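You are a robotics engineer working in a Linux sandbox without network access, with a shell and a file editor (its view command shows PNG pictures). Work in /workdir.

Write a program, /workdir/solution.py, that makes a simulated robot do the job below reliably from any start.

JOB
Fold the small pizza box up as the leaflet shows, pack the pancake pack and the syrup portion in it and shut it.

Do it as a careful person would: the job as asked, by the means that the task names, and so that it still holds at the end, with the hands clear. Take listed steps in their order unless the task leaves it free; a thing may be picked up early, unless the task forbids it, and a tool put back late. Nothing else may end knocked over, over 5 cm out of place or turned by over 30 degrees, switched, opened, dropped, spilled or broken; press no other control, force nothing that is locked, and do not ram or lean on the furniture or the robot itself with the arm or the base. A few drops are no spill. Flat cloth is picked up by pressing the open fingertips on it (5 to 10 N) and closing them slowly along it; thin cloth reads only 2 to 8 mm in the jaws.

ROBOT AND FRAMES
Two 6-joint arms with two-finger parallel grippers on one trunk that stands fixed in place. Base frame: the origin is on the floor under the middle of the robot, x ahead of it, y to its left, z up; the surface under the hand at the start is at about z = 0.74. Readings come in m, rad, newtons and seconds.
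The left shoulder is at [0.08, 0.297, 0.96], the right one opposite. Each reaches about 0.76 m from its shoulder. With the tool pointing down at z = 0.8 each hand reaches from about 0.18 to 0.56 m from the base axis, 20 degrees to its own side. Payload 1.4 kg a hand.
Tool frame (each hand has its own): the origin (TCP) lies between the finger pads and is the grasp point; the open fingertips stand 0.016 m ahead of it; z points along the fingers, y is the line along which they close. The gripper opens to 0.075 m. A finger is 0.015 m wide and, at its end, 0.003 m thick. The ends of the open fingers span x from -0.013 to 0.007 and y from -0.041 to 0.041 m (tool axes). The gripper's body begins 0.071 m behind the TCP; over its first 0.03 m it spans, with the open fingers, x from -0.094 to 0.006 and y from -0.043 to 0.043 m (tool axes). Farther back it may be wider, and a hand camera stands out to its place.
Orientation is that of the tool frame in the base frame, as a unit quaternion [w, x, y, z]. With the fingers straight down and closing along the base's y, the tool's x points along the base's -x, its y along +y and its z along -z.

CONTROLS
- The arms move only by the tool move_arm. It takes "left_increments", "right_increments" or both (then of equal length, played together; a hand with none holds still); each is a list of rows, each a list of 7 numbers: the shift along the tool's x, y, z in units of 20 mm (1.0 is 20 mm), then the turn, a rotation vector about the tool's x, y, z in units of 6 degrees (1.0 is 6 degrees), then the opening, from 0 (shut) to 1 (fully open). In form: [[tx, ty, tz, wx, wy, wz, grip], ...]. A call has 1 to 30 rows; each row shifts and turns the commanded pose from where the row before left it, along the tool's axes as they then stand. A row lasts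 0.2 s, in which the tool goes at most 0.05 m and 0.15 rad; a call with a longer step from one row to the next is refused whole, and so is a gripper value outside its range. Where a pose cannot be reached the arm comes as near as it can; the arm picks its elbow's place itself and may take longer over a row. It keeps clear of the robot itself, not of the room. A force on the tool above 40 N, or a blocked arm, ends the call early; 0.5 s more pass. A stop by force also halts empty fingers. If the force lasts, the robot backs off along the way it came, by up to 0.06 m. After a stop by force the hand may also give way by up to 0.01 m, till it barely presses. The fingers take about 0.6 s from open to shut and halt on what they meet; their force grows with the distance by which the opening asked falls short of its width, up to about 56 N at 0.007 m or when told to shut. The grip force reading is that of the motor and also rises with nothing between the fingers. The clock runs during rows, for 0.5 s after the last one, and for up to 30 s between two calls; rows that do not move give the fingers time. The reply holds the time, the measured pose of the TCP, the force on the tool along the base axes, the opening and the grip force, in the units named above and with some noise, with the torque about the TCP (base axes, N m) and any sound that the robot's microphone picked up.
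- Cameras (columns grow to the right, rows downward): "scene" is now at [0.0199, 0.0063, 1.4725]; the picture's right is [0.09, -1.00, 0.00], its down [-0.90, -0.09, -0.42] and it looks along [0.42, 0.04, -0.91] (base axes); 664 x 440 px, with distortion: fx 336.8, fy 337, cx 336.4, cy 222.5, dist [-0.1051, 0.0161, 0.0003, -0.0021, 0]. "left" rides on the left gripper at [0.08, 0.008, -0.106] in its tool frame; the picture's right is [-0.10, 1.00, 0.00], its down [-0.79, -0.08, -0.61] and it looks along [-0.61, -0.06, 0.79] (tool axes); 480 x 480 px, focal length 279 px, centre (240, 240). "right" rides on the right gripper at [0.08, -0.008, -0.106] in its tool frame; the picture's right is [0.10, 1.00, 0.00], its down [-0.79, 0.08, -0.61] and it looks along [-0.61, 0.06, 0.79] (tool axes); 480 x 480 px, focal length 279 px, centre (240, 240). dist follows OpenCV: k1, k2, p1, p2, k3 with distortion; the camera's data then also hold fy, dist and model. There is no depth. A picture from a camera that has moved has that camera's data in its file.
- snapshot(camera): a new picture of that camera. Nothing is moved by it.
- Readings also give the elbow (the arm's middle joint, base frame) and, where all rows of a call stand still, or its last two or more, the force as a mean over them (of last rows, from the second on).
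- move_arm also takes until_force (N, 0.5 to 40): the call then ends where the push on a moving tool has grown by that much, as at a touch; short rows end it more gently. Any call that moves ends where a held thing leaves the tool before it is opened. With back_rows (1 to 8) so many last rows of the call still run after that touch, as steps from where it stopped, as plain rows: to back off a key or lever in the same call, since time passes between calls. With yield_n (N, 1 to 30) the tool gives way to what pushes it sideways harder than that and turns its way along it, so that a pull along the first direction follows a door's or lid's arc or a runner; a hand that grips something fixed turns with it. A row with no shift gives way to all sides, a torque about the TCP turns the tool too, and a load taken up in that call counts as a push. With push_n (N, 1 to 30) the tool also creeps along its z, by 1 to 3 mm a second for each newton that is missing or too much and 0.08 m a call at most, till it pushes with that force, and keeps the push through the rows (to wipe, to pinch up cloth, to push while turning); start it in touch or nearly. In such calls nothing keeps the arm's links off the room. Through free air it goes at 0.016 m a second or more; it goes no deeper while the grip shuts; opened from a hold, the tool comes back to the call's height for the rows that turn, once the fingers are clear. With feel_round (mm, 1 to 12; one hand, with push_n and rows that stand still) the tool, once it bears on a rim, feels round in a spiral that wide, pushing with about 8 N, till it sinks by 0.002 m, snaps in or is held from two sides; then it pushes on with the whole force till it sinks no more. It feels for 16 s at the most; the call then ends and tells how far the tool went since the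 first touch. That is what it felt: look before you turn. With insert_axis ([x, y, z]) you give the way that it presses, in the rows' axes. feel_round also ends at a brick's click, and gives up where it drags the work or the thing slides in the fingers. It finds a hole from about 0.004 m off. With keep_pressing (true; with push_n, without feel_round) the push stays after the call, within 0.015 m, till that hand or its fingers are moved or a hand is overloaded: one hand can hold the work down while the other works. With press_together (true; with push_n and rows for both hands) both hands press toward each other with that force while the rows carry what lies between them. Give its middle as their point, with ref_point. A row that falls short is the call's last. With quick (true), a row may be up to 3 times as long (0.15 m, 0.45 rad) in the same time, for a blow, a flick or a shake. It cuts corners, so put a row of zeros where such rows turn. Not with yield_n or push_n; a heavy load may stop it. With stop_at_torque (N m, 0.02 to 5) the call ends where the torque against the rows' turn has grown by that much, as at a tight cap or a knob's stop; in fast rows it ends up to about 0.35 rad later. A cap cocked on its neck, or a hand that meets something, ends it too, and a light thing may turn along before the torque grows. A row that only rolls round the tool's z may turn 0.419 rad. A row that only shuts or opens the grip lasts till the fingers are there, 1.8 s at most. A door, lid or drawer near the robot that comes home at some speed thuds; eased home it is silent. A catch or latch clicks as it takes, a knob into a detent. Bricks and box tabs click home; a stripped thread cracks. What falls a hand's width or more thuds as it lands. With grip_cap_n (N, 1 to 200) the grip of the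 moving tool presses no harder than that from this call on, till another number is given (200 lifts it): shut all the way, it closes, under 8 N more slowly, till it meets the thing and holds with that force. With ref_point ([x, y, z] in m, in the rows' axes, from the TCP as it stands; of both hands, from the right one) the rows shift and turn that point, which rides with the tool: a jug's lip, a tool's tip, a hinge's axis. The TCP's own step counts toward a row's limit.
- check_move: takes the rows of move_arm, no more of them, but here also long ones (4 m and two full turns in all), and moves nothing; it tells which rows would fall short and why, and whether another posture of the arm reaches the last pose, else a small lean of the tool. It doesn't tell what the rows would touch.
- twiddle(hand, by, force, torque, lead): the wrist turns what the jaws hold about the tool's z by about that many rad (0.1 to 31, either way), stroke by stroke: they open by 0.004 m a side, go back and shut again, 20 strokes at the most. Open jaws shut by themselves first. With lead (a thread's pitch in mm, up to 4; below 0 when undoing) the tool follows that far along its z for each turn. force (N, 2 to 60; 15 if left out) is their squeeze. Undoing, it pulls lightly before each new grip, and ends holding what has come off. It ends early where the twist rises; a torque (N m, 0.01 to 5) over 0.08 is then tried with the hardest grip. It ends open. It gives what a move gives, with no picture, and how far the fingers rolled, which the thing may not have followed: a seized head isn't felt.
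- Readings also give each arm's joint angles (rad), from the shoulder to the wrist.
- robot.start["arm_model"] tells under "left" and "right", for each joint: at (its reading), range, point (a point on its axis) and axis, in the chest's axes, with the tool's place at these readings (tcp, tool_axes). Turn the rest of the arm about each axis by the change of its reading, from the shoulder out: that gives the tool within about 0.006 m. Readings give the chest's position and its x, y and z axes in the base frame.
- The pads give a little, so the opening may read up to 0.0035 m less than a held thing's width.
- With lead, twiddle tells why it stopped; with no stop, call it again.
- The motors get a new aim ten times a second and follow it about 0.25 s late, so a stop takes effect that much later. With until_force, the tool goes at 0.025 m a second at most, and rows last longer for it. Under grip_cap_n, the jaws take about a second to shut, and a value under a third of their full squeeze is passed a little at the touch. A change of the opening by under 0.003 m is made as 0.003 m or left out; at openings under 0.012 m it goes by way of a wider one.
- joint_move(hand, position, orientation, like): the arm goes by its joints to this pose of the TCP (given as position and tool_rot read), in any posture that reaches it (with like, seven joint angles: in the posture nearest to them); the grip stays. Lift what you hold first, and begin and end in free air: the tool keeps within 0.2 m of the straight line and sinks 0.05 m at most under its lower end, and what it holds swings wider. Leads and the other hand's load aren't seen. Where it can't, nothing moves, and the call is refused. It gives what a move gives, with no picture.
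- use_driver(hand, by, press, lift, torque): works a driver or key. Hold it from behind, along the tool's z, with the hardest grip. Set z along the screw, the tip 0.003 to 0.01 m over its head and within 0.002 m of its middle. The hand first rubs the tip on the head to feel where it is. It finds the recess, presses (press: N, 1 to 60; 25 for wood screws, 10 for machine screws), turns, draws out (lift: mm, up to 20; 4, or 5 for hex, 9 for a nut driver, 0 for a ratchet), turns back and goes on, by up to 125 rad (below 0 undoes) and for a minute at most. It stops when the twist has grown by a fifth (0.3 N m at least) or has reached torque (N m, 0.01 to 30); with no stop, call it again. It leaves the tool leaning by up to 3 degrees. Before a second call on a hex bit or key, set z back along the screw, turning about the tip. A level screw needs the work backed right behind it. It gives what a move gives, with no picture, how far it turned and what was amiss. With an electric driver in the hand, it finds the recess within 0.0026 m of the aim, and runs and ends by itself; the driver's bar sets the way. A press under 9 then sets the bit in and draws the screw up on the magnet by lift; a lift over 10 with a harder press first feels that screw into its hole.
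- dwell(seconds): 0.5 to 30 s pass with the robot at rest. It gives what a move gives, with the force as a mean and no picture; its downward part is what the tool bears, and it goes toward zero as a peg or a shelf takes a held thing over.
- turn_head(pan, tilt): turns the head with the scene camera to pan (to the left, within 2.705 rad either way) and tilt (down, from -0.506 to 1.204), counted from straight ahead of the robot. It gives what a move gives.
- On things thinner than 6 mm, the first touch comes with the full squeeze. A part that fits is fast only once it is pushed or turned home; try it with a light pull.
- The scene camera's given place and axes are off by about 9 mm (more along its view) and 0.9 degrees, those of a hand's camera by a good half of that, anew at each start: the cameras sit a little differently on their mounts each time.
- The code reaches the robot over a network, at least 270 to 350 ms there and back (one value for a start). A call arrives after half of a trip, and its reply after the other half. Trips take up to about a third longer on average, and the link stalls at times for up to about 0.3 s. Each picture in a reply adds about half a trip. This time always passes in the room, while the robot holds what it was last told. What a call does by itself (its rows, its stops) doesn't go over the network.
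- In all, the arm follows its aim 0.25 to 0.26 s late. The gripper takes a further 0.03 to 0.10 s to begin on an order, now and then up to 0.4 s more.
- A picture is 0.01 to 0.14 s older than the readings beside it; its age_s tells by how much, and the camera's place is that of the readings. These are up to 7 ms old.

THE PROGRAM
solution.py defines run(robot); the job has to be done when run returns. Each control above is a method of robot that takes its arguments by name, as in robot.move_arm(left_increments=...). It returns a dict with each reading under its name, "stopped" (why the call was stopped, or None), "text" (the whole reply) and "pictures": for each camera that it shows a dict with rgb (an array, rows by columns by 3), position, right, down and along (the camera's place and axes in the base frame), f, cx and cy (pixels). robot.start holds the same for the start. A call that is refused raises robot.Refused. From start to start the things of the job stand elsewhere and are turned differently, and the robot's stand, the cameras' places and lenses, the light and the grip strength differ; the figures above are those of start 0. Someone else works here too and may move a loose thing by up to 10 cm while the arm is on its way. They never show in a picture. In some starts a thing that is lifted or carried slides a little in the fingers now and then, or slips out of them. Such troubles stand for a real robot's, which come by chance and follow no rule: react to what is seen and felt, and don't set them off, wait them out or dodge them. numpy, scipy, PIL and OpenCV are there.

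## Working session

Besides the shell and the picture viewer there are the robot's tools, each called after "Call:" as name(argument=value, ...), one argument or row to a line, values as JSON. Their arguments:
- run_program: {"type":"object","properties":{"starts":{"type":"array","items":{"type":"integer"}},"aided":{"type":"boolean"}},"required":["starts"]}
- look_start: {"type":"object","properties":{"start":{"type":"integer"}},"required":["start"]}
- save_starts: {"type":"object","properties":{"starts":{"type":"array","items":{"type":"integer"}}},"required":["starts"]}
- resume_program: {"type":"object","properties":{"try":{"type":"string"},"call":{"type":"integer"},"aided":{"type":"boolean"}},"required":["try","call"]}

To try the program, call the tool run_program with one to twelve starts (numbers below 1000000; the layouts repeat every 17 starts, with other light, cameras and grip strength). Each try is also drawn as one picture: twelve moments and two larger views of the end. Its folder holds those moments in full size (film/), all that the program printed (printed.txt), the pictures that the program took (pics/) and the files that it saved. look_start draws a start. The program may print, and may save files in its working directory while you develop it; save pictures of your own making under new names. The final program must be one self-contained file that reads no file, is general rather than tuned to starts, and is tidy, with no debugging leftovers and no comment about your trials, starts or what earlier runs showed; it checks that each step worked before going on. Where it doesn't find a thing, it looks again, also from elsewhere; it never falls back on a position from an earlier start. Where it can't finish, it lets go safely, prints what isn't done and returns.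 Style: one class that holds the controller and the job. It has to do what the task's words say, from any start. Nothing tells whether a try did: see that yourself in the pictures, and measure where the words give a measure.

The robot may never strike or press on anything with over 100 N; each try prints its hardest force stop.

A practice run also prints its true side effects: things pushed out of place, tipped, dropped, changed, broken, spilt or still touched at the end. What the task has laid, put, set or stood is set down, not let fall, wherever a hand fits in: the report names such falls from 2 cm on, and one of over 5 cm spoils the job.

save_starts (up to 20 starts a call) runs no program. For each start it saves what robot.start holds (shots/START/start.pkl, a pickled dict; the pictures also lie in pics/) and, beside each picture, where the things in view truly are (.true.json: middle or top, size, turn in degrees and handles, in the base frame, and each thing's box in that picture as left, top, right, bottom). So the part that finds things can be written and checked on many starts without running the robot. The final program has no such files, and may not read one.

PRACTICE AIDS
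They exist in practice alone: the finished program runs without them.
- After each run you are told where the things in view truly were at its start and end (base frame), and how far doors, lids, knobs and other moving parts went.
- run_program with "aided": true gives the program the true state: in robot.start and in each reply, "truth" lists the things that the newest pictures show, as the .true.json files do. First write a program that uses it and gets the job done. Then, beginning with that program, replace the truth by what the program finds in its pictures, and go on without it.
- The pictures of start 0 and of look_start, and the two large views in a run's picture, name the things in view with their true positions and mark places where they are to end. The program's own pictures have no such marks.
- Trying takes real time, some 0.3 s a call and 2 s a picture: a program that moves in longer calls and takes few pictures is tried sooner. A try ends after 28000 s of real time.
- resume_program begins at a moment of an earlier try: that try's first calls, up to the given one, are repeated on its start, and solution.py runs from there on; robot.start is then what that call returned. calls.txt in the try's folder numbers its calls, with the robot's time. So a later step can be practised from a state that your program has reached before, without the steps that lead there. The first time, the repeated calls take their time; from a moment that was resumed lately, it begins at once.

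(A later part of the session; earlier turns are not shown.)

```bash
cd /workdir; ls d2 dev runs | head -120; wc -l d2/*.py; cat d2/a_geom.py d2/b_path.py d2/c_card.py
```

```text
d2:
a_geom.py
b.sh
b_path.py
blk.py
c_card.py
d_ctl.py
e1.py
e10.py
e11.py
e12.py
e13.py
e14.py
e15.py
e16.py
e2.py
e3.py
e4.py
e5.py
e6.py
e7.py
e8.py
e9.py
f_fold.py
g_lid.py
m.py
o.sh
ovl.py
q.sh
y_dev.py
zoff.py

dev:
b.sh
blk.py
cal.py
cal2.py
col.py
col2.py
col3.py
ctl2.py
e10.py
e11.py
e12.py
e13.py
e14.py
e15.py
e16.py
e17.py
e18.py
e19.py
e2.py
e20.py
e3.py
e4.py
e5.py
e6.py
e7.py
e8.py
e9.py
fbase.py
feas.py
feas2.py
feas3.py
geo.py
lib.py
mont.py
o.sh
prim.py
reach.py
rect.py
stiff.py
top.py
vis.py

runs:
002_start15
003_start15
004_start15
005_start15
006_start15
007_start15
008_start15
009_start15
010_start15
011_start15
012_start15
013_start15
014_start15
015_start15
016_start15
017_start15
018_start15
019_start15
020_start15
021_start15
022_start15
023_start15
024_start15
025_start15
026_start15
027_start15
028_start15
029_start15
030_start15
031_start15
032_start15
033_start15
034_start15
035_start15
036_start15
037_start15
038_start15
039_start15
040_start15
041_start15
042_start15
043_start15
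044_start15
045_start15
  100 d2/a_geom.py
   42 d2/b_path.py
   13 d2/blk.py
   48 d2/c_card.py
  197 d2/d_ctl.py
   24 d2/e1.py
    7 d2/e10.py
   37 d2/e11.py
   14 d2/e12.py
   28 d2/e13.py
   25 d2/e14.py
   13 d2/e15.py
   12 d2/e16.py
   10 d2/e2.py
   11 d2/e3.py
   26 d2/e4.py
   18 d2/e5.py
    8 d2/e6.py
   11 d2/e7.py
   25 d2/e8.py
   15 d2/e9.py
  188 d2/f_fold.py
   72 d2/g_lid.py
   11 d2/m.py
   18 d2/ovl.py
   66 d2/y_dev.py
   15 d2/zoff.py
 1054 total
"""Folds a small pizza box, packs it and shuts it. Lengths are in mm, angles in degrees unless named rad."""
import itertools

import cv2
import numpy as np
from scipy.spatial import cKDTree
from scipy.spatial.transform import Rotation

X, Y, Z = np.eye(3)
TABLE = 740.0


def vec(*v):
    return np.array(v, float)


def unit(v):
    return v / (np.linalg.norm(v, axis=-1, keepdims=True) + 1e-12)


def expm(rad):
    return Rotation.from_rotvec(rad).as_matrix()


def logm(R):
    return Rotation.from_matrix(R).as_rotvec()


def turn(axis, deg):
    return expm(np.multiply.outer(np.radians(deg), axis))


def wrap(deg):
    return (deg + 180) % 360 - 180


def down(heading, pitch=0, roll=0):
    """Tool axes with the fingers down, leaning by pitch toward heading and by roll to its left."""
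    return turn(Z, heading) @ turn(Y, -pitch) @ turn(X, roll) @ np.diag([-1.0, 1, -1])


def apply(R, v):
    return (R @ v[..., None])[..., 0]


# ---- The arms. Joint angles are counted from: upper arm upright, forearm and tool straight ahead.
FOOT = {"left": vec(60, 300, 960), "right": vec(60, -300, 960)}
SHOULDER, UPPER, FORE, WRIST = vec(20, 0, 0), vec(0, 0, 264), vec(245, 0, 60), vec(74, 0, 0)
HAND = vec(44, 0, 182.3)  # from the wrist to between the fingertips, in tool axes
TIP = vec(0, 0, 16)  # from the TCP to the same place
TOOL_AHEAD = np.array([[0.0, 0, 1], [0, 1, 0], [-1, 0, 0]])
LIMITS = np.radians([[-145, -88, -88, -88, -88, -118], [145, 118, 85, 88, 88, 118]])
STIFFNESS = vec(80, 80, 80, 10, 10, 10) * 1000  # N mm per rad
# Spheres round the arm: link (upper arm, forearm, wrist, hand from the fingertips), centre, radius.
HULL = np.array([
    (0, 0, 0, 60, 45), (0, 0, 0, 160, 42), (0, 0, 0, 264, 50),
    (1, 32, 0, 54, 38), (1, 113, 0, 56, 40), (1, 173, 0, 60, 34), (1, 245, 0, 66, 46),
    (2, 34, 0, 10, 34), (2, 68, 0, 70, 34), (2, 74, 0, 0, 36),
    (3, -46, 0, -150, 35), (3, -48, 0, -112, 32), (3, -90, 30, -104, 18), (3, -90, -30, -104, 18),
    (3, -45, 32, -102, 15), (3, -45, -32, -102, 15), (3, -5, 32, -100, 13), (3, -5, -32, -100, 13),
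    (3, 88, 0, -131, 25), (3, 40, 0, -142, 12), (3, -20, 0, -68, 20)], float)


def forward(hand, q):
    """Places and axes of the four links, and the joints' points and axes, for joint angles q (rad)."""
    about = lambda axis, i: expm(q[..., i, None] * axis)
    trunk = about(Z, 0)
    upper = trunk @ about(Y, 1)
    fore = upper @ about(Y, 2)
    wrist = fore @ about(Y, 3)
    tool = wrist @ about(Z, 4) @ about(X, 5) @ TOOL_AHEAD
    p1 = FOOT[hand] + trunk @ SHOULDER
    p2 = p1 + upper @ UPPER
    p3 = p2 + fore @ FORE
    p4 = p3 + wrist @ WRIST
    links = [(p1, upper), (p2, fore), (p3, wrist), (p4 + tool @ HAND, tool)]
    points = np.stack([FOOT[hand] + 0 * p1, p1, p2, p3, p4, p4], -2)
    axes = np.stack([trunk[..., 2]] + [trunk[..., 1]] * 3 + [wrist[..., 2], tool[..., 2]], -2)
    return links, points, axes


def inverse(hand, p, R):
    """Joint angles (rad) for a fingertip pose, and how many mm the stretched arm has to spare."""
    w = p - R @ HAND - FOOT[hand]
    q1 = np.arctan2(w[..., 1], w[..., 0])
    M = expm(-q1[..., None] * Z) @ R @ TOOL_AHEAD.T
    pitch = np.arctan2(-M[..., 2, 0], M[..., 0, 0])
    r = np.hypot(w[..., 0], w[..., 1]) - SHOULDER[0] - WRIST[0] * np.cos(pitch)
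    z = w[..., 2] + WRIST[0] * np.sin(pitch)
    a, b, d = UPPER[2], np.linalg.norm(FORE), np.hypot(r, z)
    q2 = np.arctan2(r, z) - np.arccos(np.clip((a * a + d * d - b * b) / (2 * a * d), -1, 1))
    q3 = np.arccos(np.clip((d * d - a * a - b * b) / (2 * a * b), -1, 1)) - np.arctan2(FORE[0], FORE[2])
    q5, q6 = np.arcsin(np.clip(M[..., 1, 0], -1, 1)), np.arctan2(-M[..., 1, 2], M[..., 1, 1])
    return np.stack([q1, q2, q3, pitch - q2 - q3, q5, q6], -1), a + b - d


def hull(hand, q):
    links = forward(hand, q)[0]
    return np.stack([links[int(s[0])][0] + links[int(s[0])][1] @ s[1:4] for s in HULL], -2)


def step(p=None, R=None, **more):
    """A waypoint: the point `at` of the tool goes to p (or by `by`), bearing on the work with F and M."""
    return {k: v for k, v in dict(more, p=p, R=R).items() if v is not None}


def sample(start, steps, frame):
    """Rows (fingertip place, axes, wrench, opening) in the room for waypoints given in a frame."""
    origin, axes = frame
    p, R, wrench, width = start
    rows = []
    for s in steps:
        at = np.asarray(s.get("at", (0, 0, 0)), float)
        R1 = axes @ s["R"] if "R" in s else R
        a = p + R @ at
        b = origin + axes @ s["p"] if "p" in s else a + axes @ s.get("by", 0 * X)
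        force = axes @ s.get("F", 0 * X)
        wrench1 = np.r_[force, np.cross(R1 @ at, force) + axes @ s.get("M", 0 * X)]
        width, spin = s.get("width", width), logm(R.T @ R1)
        n = s.get("rows") or int(np.ceil(max(1, np.linalg.norm(b - a) / s.get("speed", 40), np.linalg.norm(spin) / 0.12,
                                             np.linalg.norm(force - wrench[:3]) / 4)))
        share = np.arange(1, n + 1)[:, None] / n
        for u, Q in zip(share, R @ expm(share * spin)):
            rows.append((a + (b - a) * u - Q @ at, Q, wrench + (wrench1 - wrench) * u, width))
        p, R, wrench, width = rows[-1]
    return rows


def hinge(out, angle):
    """Direction along a panel that has risen by angle from pointing `out`, and its upper face's normal."""
    c, s = np.cos(np.radians(angle)), np.sin(np.radians(angle))
    return out * c + Z * s, Z * c - out * s


ROOM = (0 * X, np.eye(3))
HANDS = ("left", "right")
OPEN = 75.0


class Unfinished(Exception):
    pass


# ---- The blank. Its frame has x toward the right side, y toward the lid and z up from the table.
def mirrored(points):
    return [(-x, y) for x, y in reversed(points)]


def symmetric(points):
    return points + mirrored(points)


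SIDE = [(81.5, -83.2), (132.5, -83.2), (132.5, 83.2), (81.5, 83.2)]
BACK_EAR = [(84.5, 83.2), (130.5, 83.2), (130.5, 123), (120, 142), (84.5, 142)]
FRONT_EAR = [(x, -y) for x, y in reversed(BACK_EAR)]
WING = [(77.2, 144), (88, 147.5), (98, 155), (109, 170), (119.5, 192), (119.5, 277), (77.2, 293)]
# For each panel: the one it hangs on, a point of its crease, the way it points when flat, and its outline.
PANELS = {
    "floor": (None, None, None, symmetric([(81.5, -86.5), (81.5, 86.5)])),
    "RS": ("floor", (81.5, 0), X, SIDE), "LS": ("floor", (-81.5, 0), -X, mirrored(SIDE)),
    "RF": ("RS", (0, -83.2), -Y, FRONT_EAR), "LF": ("LS", (0, -83.2), -Y, mirrored(FRONT_EAR)),
    "RB": ("RS", (0, 83.2), Y, BACK_EAR), "LB": ("LS", (0, 83.2), Y, mirrored(BACK_EAR)),
    "FW": ("floor", (0, -86.5), -Y, symmetric([(82.5, -137.5), (82.5, -86.5)])),
    "WT": ("FW", (0, -137.5), -Y, symmetric([(78.5, -144.4), (78.5, -137.5)])),
    "IW": ("WT", (0, -144.4), -Y, symmetric([(27, -193), (28, -196), (60, -196), (61.5, -193), (75.5, -193), (78.5, -144.4)])),
    "BW": ("floor", (0, 86.5), Y, symmetric([(81.5, 86.5), (81.5, 137.6)])),
    "LID": ("BW", (0, 137.6), Y, symmetric([(77.2, 137.6), (77.2, 300.7)])),
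    "RW": ("LID", (77.2, 0), X, WING), "LW": ("LID", (-77.2, 0), -X, mirrored(WING)),
    "FL": ("LID", (0, 300.7), Y, symmetric([(71, 300.7), (60, 343)]))}


def placements(angle, box):
    """Where each panel's flat coordinates go, as a shift and a rotation, for these crease angles."""
    placed = {"floor": box}
    for name, (parent, point, out, _) in PANELS.items():
        if parent:
            (t, R), p, Q = placed[parent], vec(*point, 1.5), turn(np.cross(out, Z), angle[name])
            placed[name] = t + R @ (p - Q @ p), R @ Q
    return placed


def scatter(outline, gap=14):
    """Points all over a convex outline."""
    corners = np.c_[outline, np.full(len(outline), 1.5)]
    rim = np.concatenate([np.linspace(a, b, 2 + int(np.linalg.norm(b - a) / gap))[:-1] for a, b in zip(corners, np.roll(corners, -1, 0))])
    grid = np.mgrid[-140:140:2 * gap, -200:350:2 * gap, 1.5:2].reshape(3, -1).T
    return np.r_[rim, [p for p in grid if cv2.pointPolygonTest(np.float32(outline), p[:2], False) > 0] or rim[:1]]


CARD = {name: scatter(panel[3]) for name, panel in PANELS.items()}
```

```bash
cd /workdir; cat d2/d_ctl.py
```

```text
class PizzaBoxJob:
    def __init__(self, robot):
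        self.robot, self.reply = robot, robot.start
        self.slip = {h: np.zeros(6) for h in HANDS}  # true less read joint angles
        self.stand = {h: ROOM for h in HANDS}  # where each arm truly stands
        self.leaflet = None
        self.box, self.angle, self.loose = ROOM, dict.fromkeys(PANELS, 0.0), {}
        self.command, self.aim = {}, {}
        for hand in HANDS:
            self.adopt(hand)

    # ---- Moving the arms

    def read(self, hand):
        w, *xyz = self.reply[hand + "_tool_rot"]
        R = Rotation.from_quat([*xyz, w]).as_matrix()
        return 1000 * vec(*self.reply[hand + "_position"]) + R @ TIP, R

    def width(self, hand):
        return 1000 * self.reply[hand + "_grip_width"]

    def pose(self, hand):
        """Where the fingertips truly are."""
        p, R = forward(hand, inverse(hand, *self.read(hand))[0] + self.slip[hand])[0][3]
        t, Q = self.stand[hand]
        return t + Q @ p, Q @ R

    def adopt(self, hand):
        width = self.aim[hand][3] if hand in self.aim else min(OPEN, self.width(hand))
        self.command[hand] = self.read(hand)
        self.aim[hand] = (*self.pose(hand), np.zeros(6), width)

    def joints(self, hand, p, R):
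        t, Q = self.stand[hand]
        return inverse(hand, (p - t) @ Q, Q.T @ R)

    def margin(self, rows, parts=False):
        """The least room, in mm, that these rows leave to the limits of the arms and to what stands around."""
        room, balls, radius = {}, {}, HULL[:, 4]
        n = max(map(len, rows.values()))
        for hand in HANDS:
            mine = rows.get(hand, [self.aim[hand]])
            q, spare = self.joints(hand, np.array([r[0] for r in mine]), np.array([r[1] for r in mine]))
            b = hull(hand, q)
            balls[hand] = b[np.minimum(np.arange(n), len(b) - 1)]
            if hand not in rows:
                continue
            q = q - self.slip[hand]
            room[hand, "reach"] = 3 * spare.min()
            room[hand, "joints"] = 150 * np.minimum(q - LIMITS[0], LIMITS[1] - q).min()
            room[hand, "table"] = (b[..., 2] - TABLE - radius)[:, :-1].min()
            room[hand, "plate"] = (np.hypot(np.maximum(b[..., 0] - 156, 0), np.maximum(b[..., 2] - 865, 0)) - radius)[:, 3:].min()
            if self.leaflet:
                origin, axes, size = self.leaflet
                room[hand, "leaflet"] = (np.linalg.norm(np.maximum(np.abs((b - origin) @ axes) - size, 0), axis=-1) - radius).min()
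        gaps = np.linalg.norm(balls["left"][:, :, None] - balls["right"][:, None], axis=-1)
        room["arms"] = (gaps - radius - radius[:, None]).min() - 12
        return room if parts else min(room.values())

    def rehearse(self, paths):
        """The margin of paths in the box's frame, each from its own first waypoint."""
        rows = {}
        for hand, path in paths.items():
            first = sample(self.aim[hand], [dict(path[0], rows=1)], self.box)
            rows[hand] = first + sample(first[0], path[1:], self.box)
        return self.margin(rows)

    def choose(self, make, *options, enough=25):
        """The first of the options whose paths leave enough room, else the one that leaves most."""
        best = None
        for option in itertools.product(*options):
            room = self.rehearse(make(*option))
            if best is None or room > best[0]:
                best = room, option
            if room >= enough:
                break
        self.note("choose", best)
        return best[1]

    def move(self, frame=None, cap=200, tag="", **paths):
        """Follows waypoints; the soft joints are wound up so that they give the forces asked for."""
        return self.play({h: sample(self.aim[h], path, frame or self.box) for h, path in paths.items()}, cap, tag)

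    def play(self, rows, cap=200, tag=""):
        self.audit(rows)
        if self.margin(rows) < -15:
            raise Unfinished("there is no room for the next move")
        n, goals = max(map(len, rows.values())), {}
        for hand, mine in rows.items():
            p, R, wrench, width = map(np.array, zip(*mine + mine[-1:] * (n - len(mine))))
            q = self.joints(hand, p, R)[0]
            (*_, (tip, _)), points, axes = forward(hand, q)
            torque = apply(np.cross(axes, tip[:, None] - points), wrench[:, :3]) + apply(axes, wrench[:, 3:])
            q = np.clip(q - self.slip[hand] + torque / STIFFNESS, *LIMITS)
            goals[hand] = list(zip(*forward(hand, q)[0][3], width))
            self.aim[hand] = mine[-1]
        table = {hand: [] for hand in rows}
        for i in range(n):
            legs = {}
            for hand in rows:
                (p0, R0), (p1, R1, _) = self.command[hand], goals[hand][i]
                legs[hand] = p1 - R1 @ TIP - p0 + R0 @ TIP, logm(R0.T @ R1)
            k = 1 + int(max(max(np.linalg.norm(d) / 48, np.linalg.norm(w) / 0.145) for d, w in legs.values()))
            for hand, (d, w) in legs.items():
                for j in range(k):
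                    shift = (self.command[hand][1] @ expm(w * j / k)).T @ d / k
                    table[hand].append([*map(float, np.r_[shift / 20, np.degrees(w) / k / 6, goals[hand][i][2] / OPEN])])
                self.command[hand] = goals[hand][i][:2]
        for i in range(0, len(table[hand]), 30):
            self.reply = self.robot.move_arm(grip_cap_n=cap, **{h + "_increments": t[i:i + 30] for h, t in table.items()})
            halted = self.reply["stopped"] or any("out of reach" in key for key in self.reply)
            if halted:
                break
        self.show(rows, tag, halted)
        if halted:
            for hand in rows:
                self.adopt(hand)
                self.unsure.add(hand)
        return not halted

    unsure = set()

    def reseat(self, hand):
        """After a stop the command's whereabouts are lost; a move by the joints in free air sets it anew."""
        p, R = self.read(hand)
        p = p + 10 * Z
        *xyz, w = Rotation.from_matrix(R).as_quat()
        self.reply = self.robot.joint_move(hand=hand, position=((p - R @ TIP) / 1000).tolist(), orientation=[w, *xyz],
                                           like=self.reply[hand + "_joint angles"])
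        self.adopt(hand)
        self.command[hand] = p, R
        self.unsure.discard(hand)

    def clearance(self, hand, rows):
        """For each row, how far the hand and the forearm stay from the card, the things and the table."""
        p, R, _, width = map(np.array, zip(*rows))
        points = [t + CARD[name] @ Q.T for name, (t, Q) in placements(self.angle, self.box).items()]
        fingers = [p + apply(R, np.outer(width / 2, side * Y) - back * Z) for side in (1, -1) for back in (8, 30, 52)]
        balls = np.concatenate([hull(hand, self.joints(hand, p, R)[0])[:, 4:], np.stack(fingers, 1)], 1)
        gaps = np.minimum(cKDTree(np.concatenate(points + list(self.loose.values()))).query(balls)[0], balls[..., 2] - TABLE)
        return (gaps - np.r_[HULL[4:, 4], [8, 12, 16] * 2]).min(1)

    def route(self, hand, start, end):
        """Rows through free air: away from the start, across by the joints, and in to the end."""
        t, Q = self.stand[hand]
        rest = forward(hand, np.radians([0, 10, -10, 65, 0, 0]))[0][3]

        def away(row, up, back):
            return (row[0] + up * Z - back * row[1][:, 2], row[1], np.zeros(6), row[3])

        def across(a, b):
            q0, q1 = self.joints(hand, *a[:2])[0], self.joints(hand, *b[:2])[0]
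            n = 2 + int(max(np.abs(q1 - q0).max() / 0.11, np.linalg.norm(b[0] - a[0]) / 38))
            return [(t + Q @ p, Q @ R, np.zeros(6), end[3]) for p, R in zip(*forward(hand, np.linspace(q0, q1, n)[1:])[0][3])]

        def exits(row):
            ways = [sample(row, [step(*away(row, *way)[:2], speed=25)], ROOM)
                    for way in ((0, 0), (30, 0), (0, 40), (70, 0), (40, 50), (120, 0), (0, 100), (80, 80), (180, 0))]
            floor, room = min(self.clearance(hand, [row])[0], 25) - 6, min(self.margin({hand: [row]}), 10) - 6
            return [way for way in ways if self.clearance(hand, way).min() >= floor and self.margin({hand: way}) >= room] or ways[:1]

        options = []
        for leave, enter in itertools.product(exits(start), exits(end)):
            for via in ([], [(*rest, np.zeros(6), end[3])]):
                stops = [leave[-1]] + via + [enter[-1]]
                middle = sum((across(a, b) for a, b in zip(stops, stops[1:])), [])
                options.append((leave + middle + enter[-2::-1] + [end], middle))
        best = None
        for rows, middle in sorted(options, key=lambda option: len(option[0])):
            room = min(self.clearance(hand, middle).min() - 15, self.margin({hand: middle}))
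            if best is None or room > best[0]:
                best = room, rows
            if room >= 10:
                break
        self.note("route", round(best[0]), len(best[1])) if best[0] < 10 else 0
        return best[1]

    def travel(self, frame=None, **goals):
        for hand, goal in goals.items():
            for attempt in range(2):
                if hand in self.unsure:
                    self.move(ROOM, **{hand: [step(by=Z * max(10, TABLE + 80 - self.aim[hand][0][2]))]})
                    self.reseat(hand)
                end = sample(self.aim[hand], [dict(goal, rows=1)], frame or self.box)[0]
                if self.play({hand: self.route(hand, self.aim[hand], end)}, tag="travel"):
                    break
            else:
                raise Unfinished("the way is blocked")

    def perform(self, paths, height=0, **how):
        self.travel(**{hand: path[0] for hand, path in paths.items()})
        return self.move(**{hand: path[1:] for hand, path in paths.items()}, **how)

    def park(self, *hands, height=0):
        side = {"left": 1, "right": -1}
        self.travel(ROOM, **{h: step(vec(270, 420 * side[h], 960), down(30 * side[h], 5)) for h in hands})
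```

```bash
cd /workdir; cat d2/f_fold.py d2/g_lid.py d2/y_dev.py
```

```text
    # ---- Shifting the flat blank

    def upright(self, hand, p, swing=0):
        """Tool axes, in the box's frame, that reach the point p of that frame in comfort."""
        origin, axes = self.box
        v = origin + axes @ p - FOOT[hand]
        return axes.T @ down(np.degrees(np.arctan2(v[1], v[0])) + swing, np.clip((np.hypot(*v[:2]) - 300) * 0.1 + 10, 0, 32))

    def carried(self, start, centre, yaw):
        """Waypoints that slide the box, held rigidly by the hand at `start`, to a new place on the table."""
        origin, axes = self.box
        spin = wrap(yaw - np.degrees(np.arctan2(axes[1, 0], axes[0, 0])))
        shift = (vec(*centre, TABLE) - origin) @ axes
        n = 2 + int(max(abs(spin) / 3, np.linalg.norm(shift) / 12))
        return [step(shift * u + turn(Z, spin * u) @ start["p"], turn(Z, spin * u) @ start["R"], F=-2 * Z, rows=1)
                for u in np.linspace(0, 1, n)[1:]]

    def pin(self, hand, p, R, press=15):
        """Shut fingertips come down on the card and hold it on the table."""
        return [step(p + 70 * Z, R, width=0), step(p + 12 * Z, speed=25), step(p, speed=5), step(F=-6 * Z), step(F=-press * Z)]

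    def unpin(self, hand):
        self.move(**{hand: [step(F=-6 * Z), step(rows=2), step(by=15 * Z, speed=8), step(by=70 * Z)]})

    front, back = "left", "right"

    # ---- Folding a panel about a crease that lies on the table

    def prise(self, crease, out, length, R0, start, end, inset=14):
        """One finger pins the card inside the crease, the other nips the panel's edge and the hand rolls it up."""
        axis, inner = np.cross(out, Z), -np.sign(R0[:, 1] @ out) * Y / 2
        pin, force = crease - inset * out + 3 * Z, -3 * out - 20 * Z
        above = max(0, length * np.sin(np.radians(start)) - 3)

        def nip(angle):
            edge = inset * out + length * hinge(out, angle)[0] - 3 * Z
            span = np.linalg.norm(edge)
            return np.degrees(np.arctan2(edge[2], edge @ out) - np.arcsin(above / span)), np.sqrt(span ** 2 - above ** 2)

        flat, wide = turn(axis, -3.5) @ R0, min(OPEN, inset + length + 9)
        plant = [step(pin + 40 * Z, flat, width=wide, at=inner * wide), step(pin + 10 * Z, at=inner * wide, speed=15),
                 step(pin, at=inner * wide, speed=5), step(F=-6 * Z, at=inner * wide * 0.7), step(F=-20 * Z, at=inner * wide * 0.8)]
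        shut = [step(pin, F=force, M=-100 * axis, at=inner * nip(start)[1], width=0, rows=6)]
        roll = []
        for angle in np.arange(end, start + 2, -5)[::-1]:
            tilt, span = nip(angle)
            ease = np.clip(angle / 35, 0, 1)
            roll.append(step(pin, turn(axis, tilt) @ R0, F=force + ease * (2 * out + 5 * Z), M=axis * min(150, 10 * (angle - start)), at=inner * span, rows=2))
        leave = [step(pin, F=-12 * Z, at=inner * wide, width=wide, rows=3), step(pin, flat, F=-5 * Z, at=inner * wide),
                 step(), step(by=14 * Z, speed=10)]
        return plant, shut, roll, leave

    def clamp(self, crease, out, length, R0, start, tilt):
        """The outer finger goes down beside the raised edge; the jaws shut and rise till they hold the panel's faces."""
        axis, outer = np.cross(out, Z), np.sign(R0[:, 1] @ out) * Y / 2
        along = -hinge(out, 90 - tilt)[0]
        edge = lambda angle: crease + 1.5 * Z + length * hinge(out, angle)[0] - 1.5 * hinge(out, angle)[1]
        depth = min(22, (edge(start)[2] - 2) / -along[2])
        span = lambda angle: (3 + depth * np.cos(np.radians(angle + tilt))) / np.sin(np.radians(angle + tilt))
        tip, clear = edge(start) + depth * along, (12 - depth * along @ out) * out
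        wide = min(OPEN, span(start) + 14 + clear @ out)
        path = [step(tip + clear + 45 * Z, turn(axis, -tilt) @ R0, width=wide, at=outer * wide),
                step(tip + clear + 8 * Z, at=outer * wide, speed=15), step(tip + clear, at=outer * wide, speed=5),
                step(tip, at=outer * wide, speed=8), step(tip, at=outer * span(start), width=span(start), rows=4)]
        for angle in np.linspace(start, 90 - tilt, 12)[1:]:
            path.append(step(edge(angle) + depth * along, at=outer * span(angle), width=span(angle) * (span(angle) > 12),
                             F=-3 * Z, M=axis * min(150, 7 * (angle - start)), rows=1))
        return path + [step(F=-3 * Z, M=axis * 150, width=0, rows=4)], length - depth

    def swing(self, crease, out, radius, R0, start, end, moment=150):
        """Turns a panel that is held by its faces about its crease."""
        axis = np.cross(out, Z)
        return [step(crease + 1.5 * Z + radius * hinge(out, a)[0], turn(axis, a - 90) @ R0, F=-3 * Z, M=axis * moment, rows=1)
                for a in np.linspace(start, end, int(abs(end - start) / 6) + 2)[1:]]

    def squeeze(self, crease, out, length, R0, start, end, tilt=28):
        """One finger pins the card well inside the crease while the other closes over the standing panel and lays it down."""
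        axis, inner = np.cross(out, Z), -np.sign(R0[:, 1] @ out) * Y / 2
        overhang = length * np.cos(np.radians(start)) + 1.5
        inset, press = min(length + 3, OPEN - overhang), 18
        pin, radius = crease - inset * out + 3 * Z, inset * np.sin(np.radians(tilt)) + 2

        def held(width, lean, p=pin, **more):
            return step(p, turn(axis, lean) @ R0, width=width, at=inner * width, **more)

        wide = pin + max(0, inset + overhang + 12 - OPEN) * out
        plant = [held(OPEN, -2, wide + (length + 15) * Z), held(OPEN, -2, wide + 10 * Z, speed=15), held(OPEN, -2, pin + 8 * Z, speed=6),
                 held(OPEN, -2, speed=5), held(OPEN, -2, F=-6 * Z), held(OPEN, -2, F=-press * Z)]
        jaws = []
        for angle in np.linspace(start, 90 + tilt, 7)[1:]:
            lean = np.interp(angle, (start, 90 + tilt), (0, tilt))
            jaws.append((min(OPEN, (inset * out + length * hinge(out, angle)[0]) @ hinge(out, lean)[0] + 1.5), lean))
        for angle in np.linspace(90 + tilt, end, 8)[1:]:
            along, normal = hinge(out, angle)
            tip = inset * out + radius * along - 1.5 * normal - 1.5 * Z
            jaws.append((np.linalg.norm(tip), np.degrees(np.arctan2(tip[2], tip @ out))))
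        close = [held(*j, F=-press * Z, rows=1) for j in jaws] + [held(*jaws[-1], F=-press * Z, M=-150 * axis, rows=8)]
        leave = [held(*j, F=-press * Z, rows=1) for j in jaws[-2::-2]]
        return plant, close, leave + [held(OPEN, 0, F=-5 * Z), step(), step(by=14 * Z, speed=10), step(by=length * Z)]

    # ---- The ears

    def twist(self, foot, up, along, inward, radius, depth, flip, lean, start, end, moment):
        """Takes a flap from the end of its crease and twists it. The flap points `along` at 0 and `inward` at 90."""
        axis = np.cross(along, inward)
        fingers = -up * np.cos(np.radians(lean)) - along * np.sin(np.radians(lean))
        R0 = np.c_[np.cross(flip * inward, fingers), flip * inward, fingers]
        held = lambda a, **more: step(foot + turn(axis, a) @ along * radius, turn(axis, a) @ R0, **more)
        first = held(start)
        take = [step(first["p"] - first["R"][:, 2] * (depth + 15), first["R"], width=36), dict(first, speed=15), step(width=0, rows=4)]
        fold = [held(a, M=axis * min(moment, moment * (a - start) / 30), rows=1) for a in np.linspace(start, end, int((end - start) / 6) + 2)[1:]]
        rest = max(start, 0.6 * end)
        leave = [held(a, rows=1) for a in np.linspace(end, rest, int((end - rest) / 6) + 2)[1:]]
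        return take, fold + [step(M=axis * moment, rows=3)], leave + [step(width=26, rows=3), step(by=-leave[-1]["R"][:, 2] * (depth + 15), speed=20)]

    def fold_ear(self, side, end):
        name = ("R" if side > 0 else "L") + ("B" if end > 0 else "F")
        hand = self.back if end > 0 else self.front
        for attempt in range(4):
            self.see(False)
            if self.angle[name] > 62:
                return
            up, inward = hinge(side * X, min(84, self.angle[name[0] + "S"] + 3))
            foot = vec(81.5 * side, 83.2 * end, 1.5) + 24 * up
            parts = lambda top, lean, flip: self.twist(foot, up, end * Y, inward, 38, 25, flip, lean, self.angle[name], top, 60)
            option = self.choose(lambda *o: {hand: sum(parts(*o), [])}, (140, 128, 105, 85, 65), (0, 15, -15), (1, -1), enough=12)
            take, fold, leave = parts(*option)
            self.perform({hand: take + fold}, height=80, tag="twist")
            self.move(tag="leave", **{hand: leave})

    def holding(self, hand, p, away=0, swing=0, press=15):
        """A hold on the card at p, the hand leaning by `away` toward its own end of the box."""
        return self.pin(hand, p, turn(X, away if hand == self.front else -away) @ self.upright(hand, p, swing), press)

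    def hold(self, hand, p):
        make = lambda swing: {hand: self.holding(hand, p, 0, swing)}
        self.perform(make(*self.choose(make, (0, -30, 30))), tag="hold")

    # ---- The front wall

    def chain(self, wall, bend, reach, off=0):
        """The point `reach` along the inner wall and `off` its outer face, for the front wall's angle and the bend at its top."""
        along, inward = hinge(-Y, wall + bend)
        return vec(0, -86.5, 1.5) + 51 * hinge(-Y, wall)[0] + 6.9 * hinge(-Y, wall + max(bend / 4, bend - 35))[0] + reach * along - off * inward

    def raise_front(self, R0, reach, bend0, bend1=45):
        path = []
        for u in np.linspace(0, 1, 15)[1:]:
            wall, bend = 92 * u, bend0 + (bend1 - bend0) * u
            path.append(step(self.chain(wall, bend, reach), turn(-X, wall + bend - 90) @ R0, M=-X * 100, F=hinge(-Y, wall)[1], rows=1))
        return path + [step(M=-X * 100, F=2 * Y, rows=3)]

    def gripping(self, side, y, lean, angle, upto=None):
        """Takes a side wall from above and, if asked, sets it to an angle."""
        out, R0 = side * X, down(-90 * np.sign(lean), abs(lean))
        at = lambda a, radius=31, **more: step(vec(81.5 * side, y, 1.5) + radius * hinge(out, a)[0], turn(np.cross(out, Z), a - 90) @ R0, **more)
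        path = [at(angle, 85, width=36), at(angle, speed=15), step(width=0, rows=5)]
        return path + ([at(upto, F=-3 * Z, rows=3), step(F=-9 * Z, rows=2)] if upto else [])

    def roll_front(self, side, heading, wall0, bend0, end=88, near=16):
        """One finger rolls the inner wall over the ears. The other first holds a side upright, then backs the front wall."""
        x = side * 39.0
        inner = np.sign(down(heading)[:, 1] @ X) * -side * Y / 2

        def touch(wall, bend, radius, off, width, tilt, lean, swing=0, push=0, press=0, drag=0, **more):
            R = turn(Z, -side * swing) @ turn(X, lean) @ turn(Y, side * tilt) @ down(heading)
            along, inward = hinge(-Y, wall + bend)
            corner = 7 * R[:, 0] * np.clip(5 * R[:, 0] @ inward, -1, 1)
            clear = off + 1.5 + max(0, 6 * (R @ inner) @ inward)
            return step(x * X + self.chain(wall, bend, radius, clear) - corner, R, at=inner * width, width=width,
                        F=push * inward + drag * along - press * side * X, **more)

        def braced(bend, radius, lean, **more):
            drop = touch(89, bend, radius, 0, OPEN, 20, lean)["p"][2] - 38
            return touch(89, bend, radius, 0, np.hypot(drop, 45), np.degrees(np.arctan2(drop, 45)), lean, press=2.5, **more)

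        first = touch(wall0, bend0, near, 18, OPEN, 28, 20)
        push = [dict(first, p=first["p"] + vec(0, -15, 45)), dict(first, speed=15)]
        push += [touch(wall0 + (89 - wall0) * u, bend0 + 8 * u, near, 0, OPEN, 28, 20, push=4 * u, drag=u, rows=1) for u in np.linspace(0, 1, 8)]
        brace = [braced(bend0 + 12, near, 20, push=6, drag=2, rows=7)]
        over = [braced(bend, near, np.interp(bend, (40, 130), (20, 0)), push=12, drag=4, rows=2) for bend in np.linspace(45, 140, 7)]
        over += [braced(140, 28, 0, push=5, drag=4, rows=5)]
        rounding = [touch(89, 140, 28, 0, 68, 3, 0, push=4, rows=3), touch(89, 140, 28, 0, 68, 0, 0, end, push=4, rows=14)]
        R = rounding[-1]["R"]
        pinch = [touch(89, 140, 28, 0, 32, 0, 0, end, push=3, rows=4), step(vec(x, -80, 22), R, width=16, F=-2 * Z, rows=6),
                 step(vec(x, -83, 19), R, width=0, F=-4 * Z, rows=4), step(F=-4 * Z, rows=3)]
        return push, brace, over, rounding, pinch

    # ---- The back wall and the lid

    def tray_grip(self, x=0, pitch=15, tip=0, lift=0, **more):
        """The front wall between the jaws, the tray tipped forward about its front edge."""
        tilt = turn(X, tip)
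        return step(vec(x, -88, lift) + tilt @ vec(0, 5, 30), tilt @ down(180 * (self.front == "left"), pitch), **more)

    def tuck(self, pitch):
        """The open fingers push both back ears in and then hold the tray's floor down."""
        return [step(vec(0, 130, 85), down(90, pitch), width=52), step(vec(0, 130, 18), speed=15), step(vec(0, 75, 14), F=-2 * Y, speed=10),
                step(vec(0, 73, 3), F=-1 * Y, speed=5), step(F=-14 * Z)]

    def lift_lid(self, R0, reach, start, end, pull=0):
        """The flap in the jaws, between two (back wall, lid, flap) angles."""
        return [step(self.on_lid(wall, lid, 163.1)[0] + reach * hinge(Y, wall + lid + flap)[0], turn(X, wall + lid + flap - 90) @ R0,
                     F=hinge(Y, wall)[1] + pull * hinge(Y, wall + lid)[0], rows=1) for wall, lid, flap in np.linspace(start, end, 2 + int(np.abs(np.subtract(end, start)).max() / 6))[1:]]

    def on_lid(self, wall, lid, s):
        """The point s along the lid, the way along it, and its inner face's normal."""
        up, inward = hinge(Y, wall + lid)
        return vec(0, 86.5, 1.5) + 51.1 * hinge(Y, wall)[0] + s * up, up, inward

    def wing(self, side, flip, lean, end):
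        p, up, inward = self.on_lid(self.angle["BW"], self.angle["LID"], 118)
        return self.twist(p + 77.2 * side * X, up, side * X, inward, 26, 30, flip, lean, self.angle["RW" if side > 0 else "LW"], end, 130)

    def flap(self, pitch, end, low=22):
        """Takes the flap by its tip and folds it, lowering the lid as the hand tilts."""
        wall0, lid, start = self.angle["BW"], self.angle["LID"], self.angle["FL"]
        R0 = down(180 * (self.front == "left"), pitch)

        def held(wall, angle, back=0, **more):
            crease, slope = self.on_lid(wall, lid, 163.1)[0], wall + lid + angle
            return step(crease + (22 + back) * hinge(Y, slope)[0], turn(X, slope - 90) @ R0, **more)

        take = [held(wall0, start, 45, width=44), held(wall0, start, speed=15), step(width=0, rows=4)]
        fold = [held(wall, angle, M=X * min(130, 5 * (angle - start)), rows=1) for wall, angle in np.linspace((wall0, start), (low - lid, end), 16)[1:]]
        leave = [held(wall, angle, rows=1) for wall, angle in np.linspace((low - lid, end), (wall0 - 5, 0.6 * end), 7)[1:]]
        return take, fold + [step(M=130 * X, rows=3)], leave + [step(width=30, rows=3), held(wall0 - 5, 0.6 * end, 45, speed=20)]

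    def shove(self, pitch, wall, lid, s, tilt=None, **more):
        """One finger bears on the back of the lid at s; without a tilt, the other one bears on the back wall."""
        p, _, inward = self.on_lid(wall, lid, s)
        p, width = p - 3 * inward, 0
        if tilt is None:
            along, inward = hinge(Y, wall)
            _, dy, dz = vec(0, 86.5, 1.5) + 38 * along - 2 * inward - p
            width, tilt = np.hypot(dy, dz), np.degrees(np.arctan2(dy, -dz))
        R = turn(X, tilt - 90) @ down(180 * (self.front == "left"), pitch)
        return step(p, R, width=width, at=(1 if self.front == "left" else -1) * Y * width / 2, **more)

    @property
    def near(self):
        """The side of the box, +1 or -1, that faces the robot."""
        return 1 if self.front == "left" else -1

    def cradle(self, side, wall, lid, s, lean, roll, flip, rolled=1, gap=0, **more):
        """One finger bears on the back of the lid at s while the other one pushes a wing in."""
        p, up, inward = self.on_lid(wall, lid, s)
        width, tilt = 28 / np.sin(np.radians(roll)), turn(up, -side * roll * rolled)
        p = p - 4 * inward + side * X * (74 - width * np.cos(np.radians(roll)))
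        across = tilt @ X * side
        fingers = tilt @ inward * np.cos(np.radians(lean)) - up * np.sin(np.radians(lean))
        width = min(OPEN, width + gap)
        return step(p, np.c_[np.cross(flip * across, fingers), flip * across, fingers], width=width, at=-flip * Y * width / 2, **more)

    def lip(self, lid, flap, pitch, lean=30, gap=0, **more):
        """Shut fingertips on the outer face of the flap."""
        along, behind = hinge(Y, 90 + lid + flap)
        p = self.on_lid(90, lid, 163.1)[0] + 24 * along - (4 + gap) * behind
        return step(p, turn(X, lean) @ down(90 + 90 * self.near, pitch), width=0, **more)

import pickle
np.set_printoptions(precision=0,suppress=True,linewidth=200)
SHORT={'right side':'RS','left side':'LS','right front ear':'RF','left front ear':'LF','right back ear':'RB','left back ear':'LB','front wall':'FW','wall top':'WT','inner wall':'IW','back wall':'BW','lid':'LID','right lid wing':'RW','left lid wing':'LW','lid flap':'FL'}
def out(*a): open('out.txt','a').write(' '.join(map(str,a)).replace('. ',' ').replace('.]',']').replace('np.float64','').replace('np.int64','')+'\n')
def I(v): return '['+' '.join(str(int(round(x))) for x in v)+']'
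CAL15={'left':([1.7,0.4,0.6,0.7,-2.2,-0.7],[1.5,-.3,3.3],[.1,-.1,-.7]),'right':([1.9,-1.1,1.6,-6.1,-0.7,3.0],[-8.9,-6.6,.1],[0,-.1,-1.8])}
class Dev(PizzaBoxJob):
    def __init__(s,robot):
        s.logs=[]; s.T={k:0 for k in SHORT.values()}; s.things={}; s.ncall=0
        class Rb:
            start=robot.start; Refused=robot.Refused
            def __getattr__(_,k):
                def f(**a):
                    r=getattr(robot,k)(**a); s.ncall+=1; s.absorb(r); return r
                return f
        s.absorb(robot.start)
        PizzaBoxJob.__init__(s,Rb())
    def cal15(s):
        for h,(o,t,w) in CAL15.items():
            Q=expm(np.radians(w)); b0=vec(300,0,740); s.slip[h]=np.radians(o); s.stand[h]=(b0-Q@b0+t,Q); s.adopt(h)
    def absorb(s,r):
        for t in r.get('truth') or []:
            n=t['name'].replace('small pizza box ',''); s.things[n]=t
            if n in SHORT: s.T[SHORT[n]]=t['now']
    def truebox(s):
        t=s.things['small pizza box']; return vec(t['centre'][0]*1000,t['centre'][1]*1000,TABLE),turn(Z,t['yaw'])
    def see(s,snap=True):
        if snap: s.snap('scene')
        s.box=s.truebox(); s.angle=dict(s.T)
    def snap(s,*cams):
        for c in cams:
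            r=s.robot.snapshot(camera=c); s.logs.append(dict(cam=c,pic=r['pictures'][c],r={k:v for k,v in s.reply.items() if k!='pictures'},T=dict(s.T),things=dict(s.things)))
    def state(s):
        t=s.things.get('small pizza box')
        if not t: return ''
        return 'box%s y%.0f%s '%(I(s.truebox()[0][:2]),t['yaw'],' t%s z%s'%(t['tilt'],t['centre'][2]) if t['tilt'] else '')+' '.join('%s%.0f'%(k,v) for k,v in s.T.items() if abs(v)>1.9)
    def note(s,*a): out('  #',*a)
    def audit(s,rows):
        m=s.margin(rows,True); bad={('%s %s'%(k[0][0],k[1]) if k!='arms' else k):int(v) for k,v in m.items() if v<10}
        if bad: out('  tight',bad)
    def show(s,rows,tag,halted):
        r=s.reply; s.logs.append(dict(tag=tag,n=s.ncall,cmd=dict(s.command),aim=dict(s.aim),r={k:v for k,v in r.items() if k!='pictures'}))
        if tag in('','travel') and not halted: return
        o='%s[%d]'%(tag,s.ncall); c,B=s.box
        for h in rows:
            p,R=s.pose(h); o+=' %s%s e%s F%s'%(h[0],I((p-c)@B),I((p-s.aim[h][0])@B),I(-vec(*r[h+'_ft_force'])@B))
            if s.width(h)>.5: o+=' w%.0f/%.0f'%(s.width(h),r[h+'_finger_force'])
            e=np.degrees(logm(R@s.aim[h][1].T))@B
            if abs(e).max()>2.5: o+=' r'+I(e)
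        ex=[(k[:25],str(r[k])[:70]) for k in r if k not in s.robot.start and not any(w in k for w in('allow','mean','so far'))]
        out(o,'|',s.state(),ex or '')
        if halted and s.strict: raise Unfinished('halted')
    strict=True
    def back(s,run,n):
        import glob
        s.cal15(); s.see()
        l=[l for l in pickle.load(open(glob.glob('/workdir/runs/%s*/log.pkl'%run)[0],'rb')) if 'tag' in l]
        l=[x for x in l if x['tag']==n] if isinstance(n,str) else [x for x in l if x['n']<=n][::-1]
        s.command,s.aim=l[0]['cmd'],l[0]['aim']
    def save(s): pickle.dump(s.logs,open('log.pkl','wb'))
def run(robot):
    j=Dev(robot)
    try: experiment(j)
    except Unfinished as e: out('UNFINISHED',e)
    finally: j.save()
```

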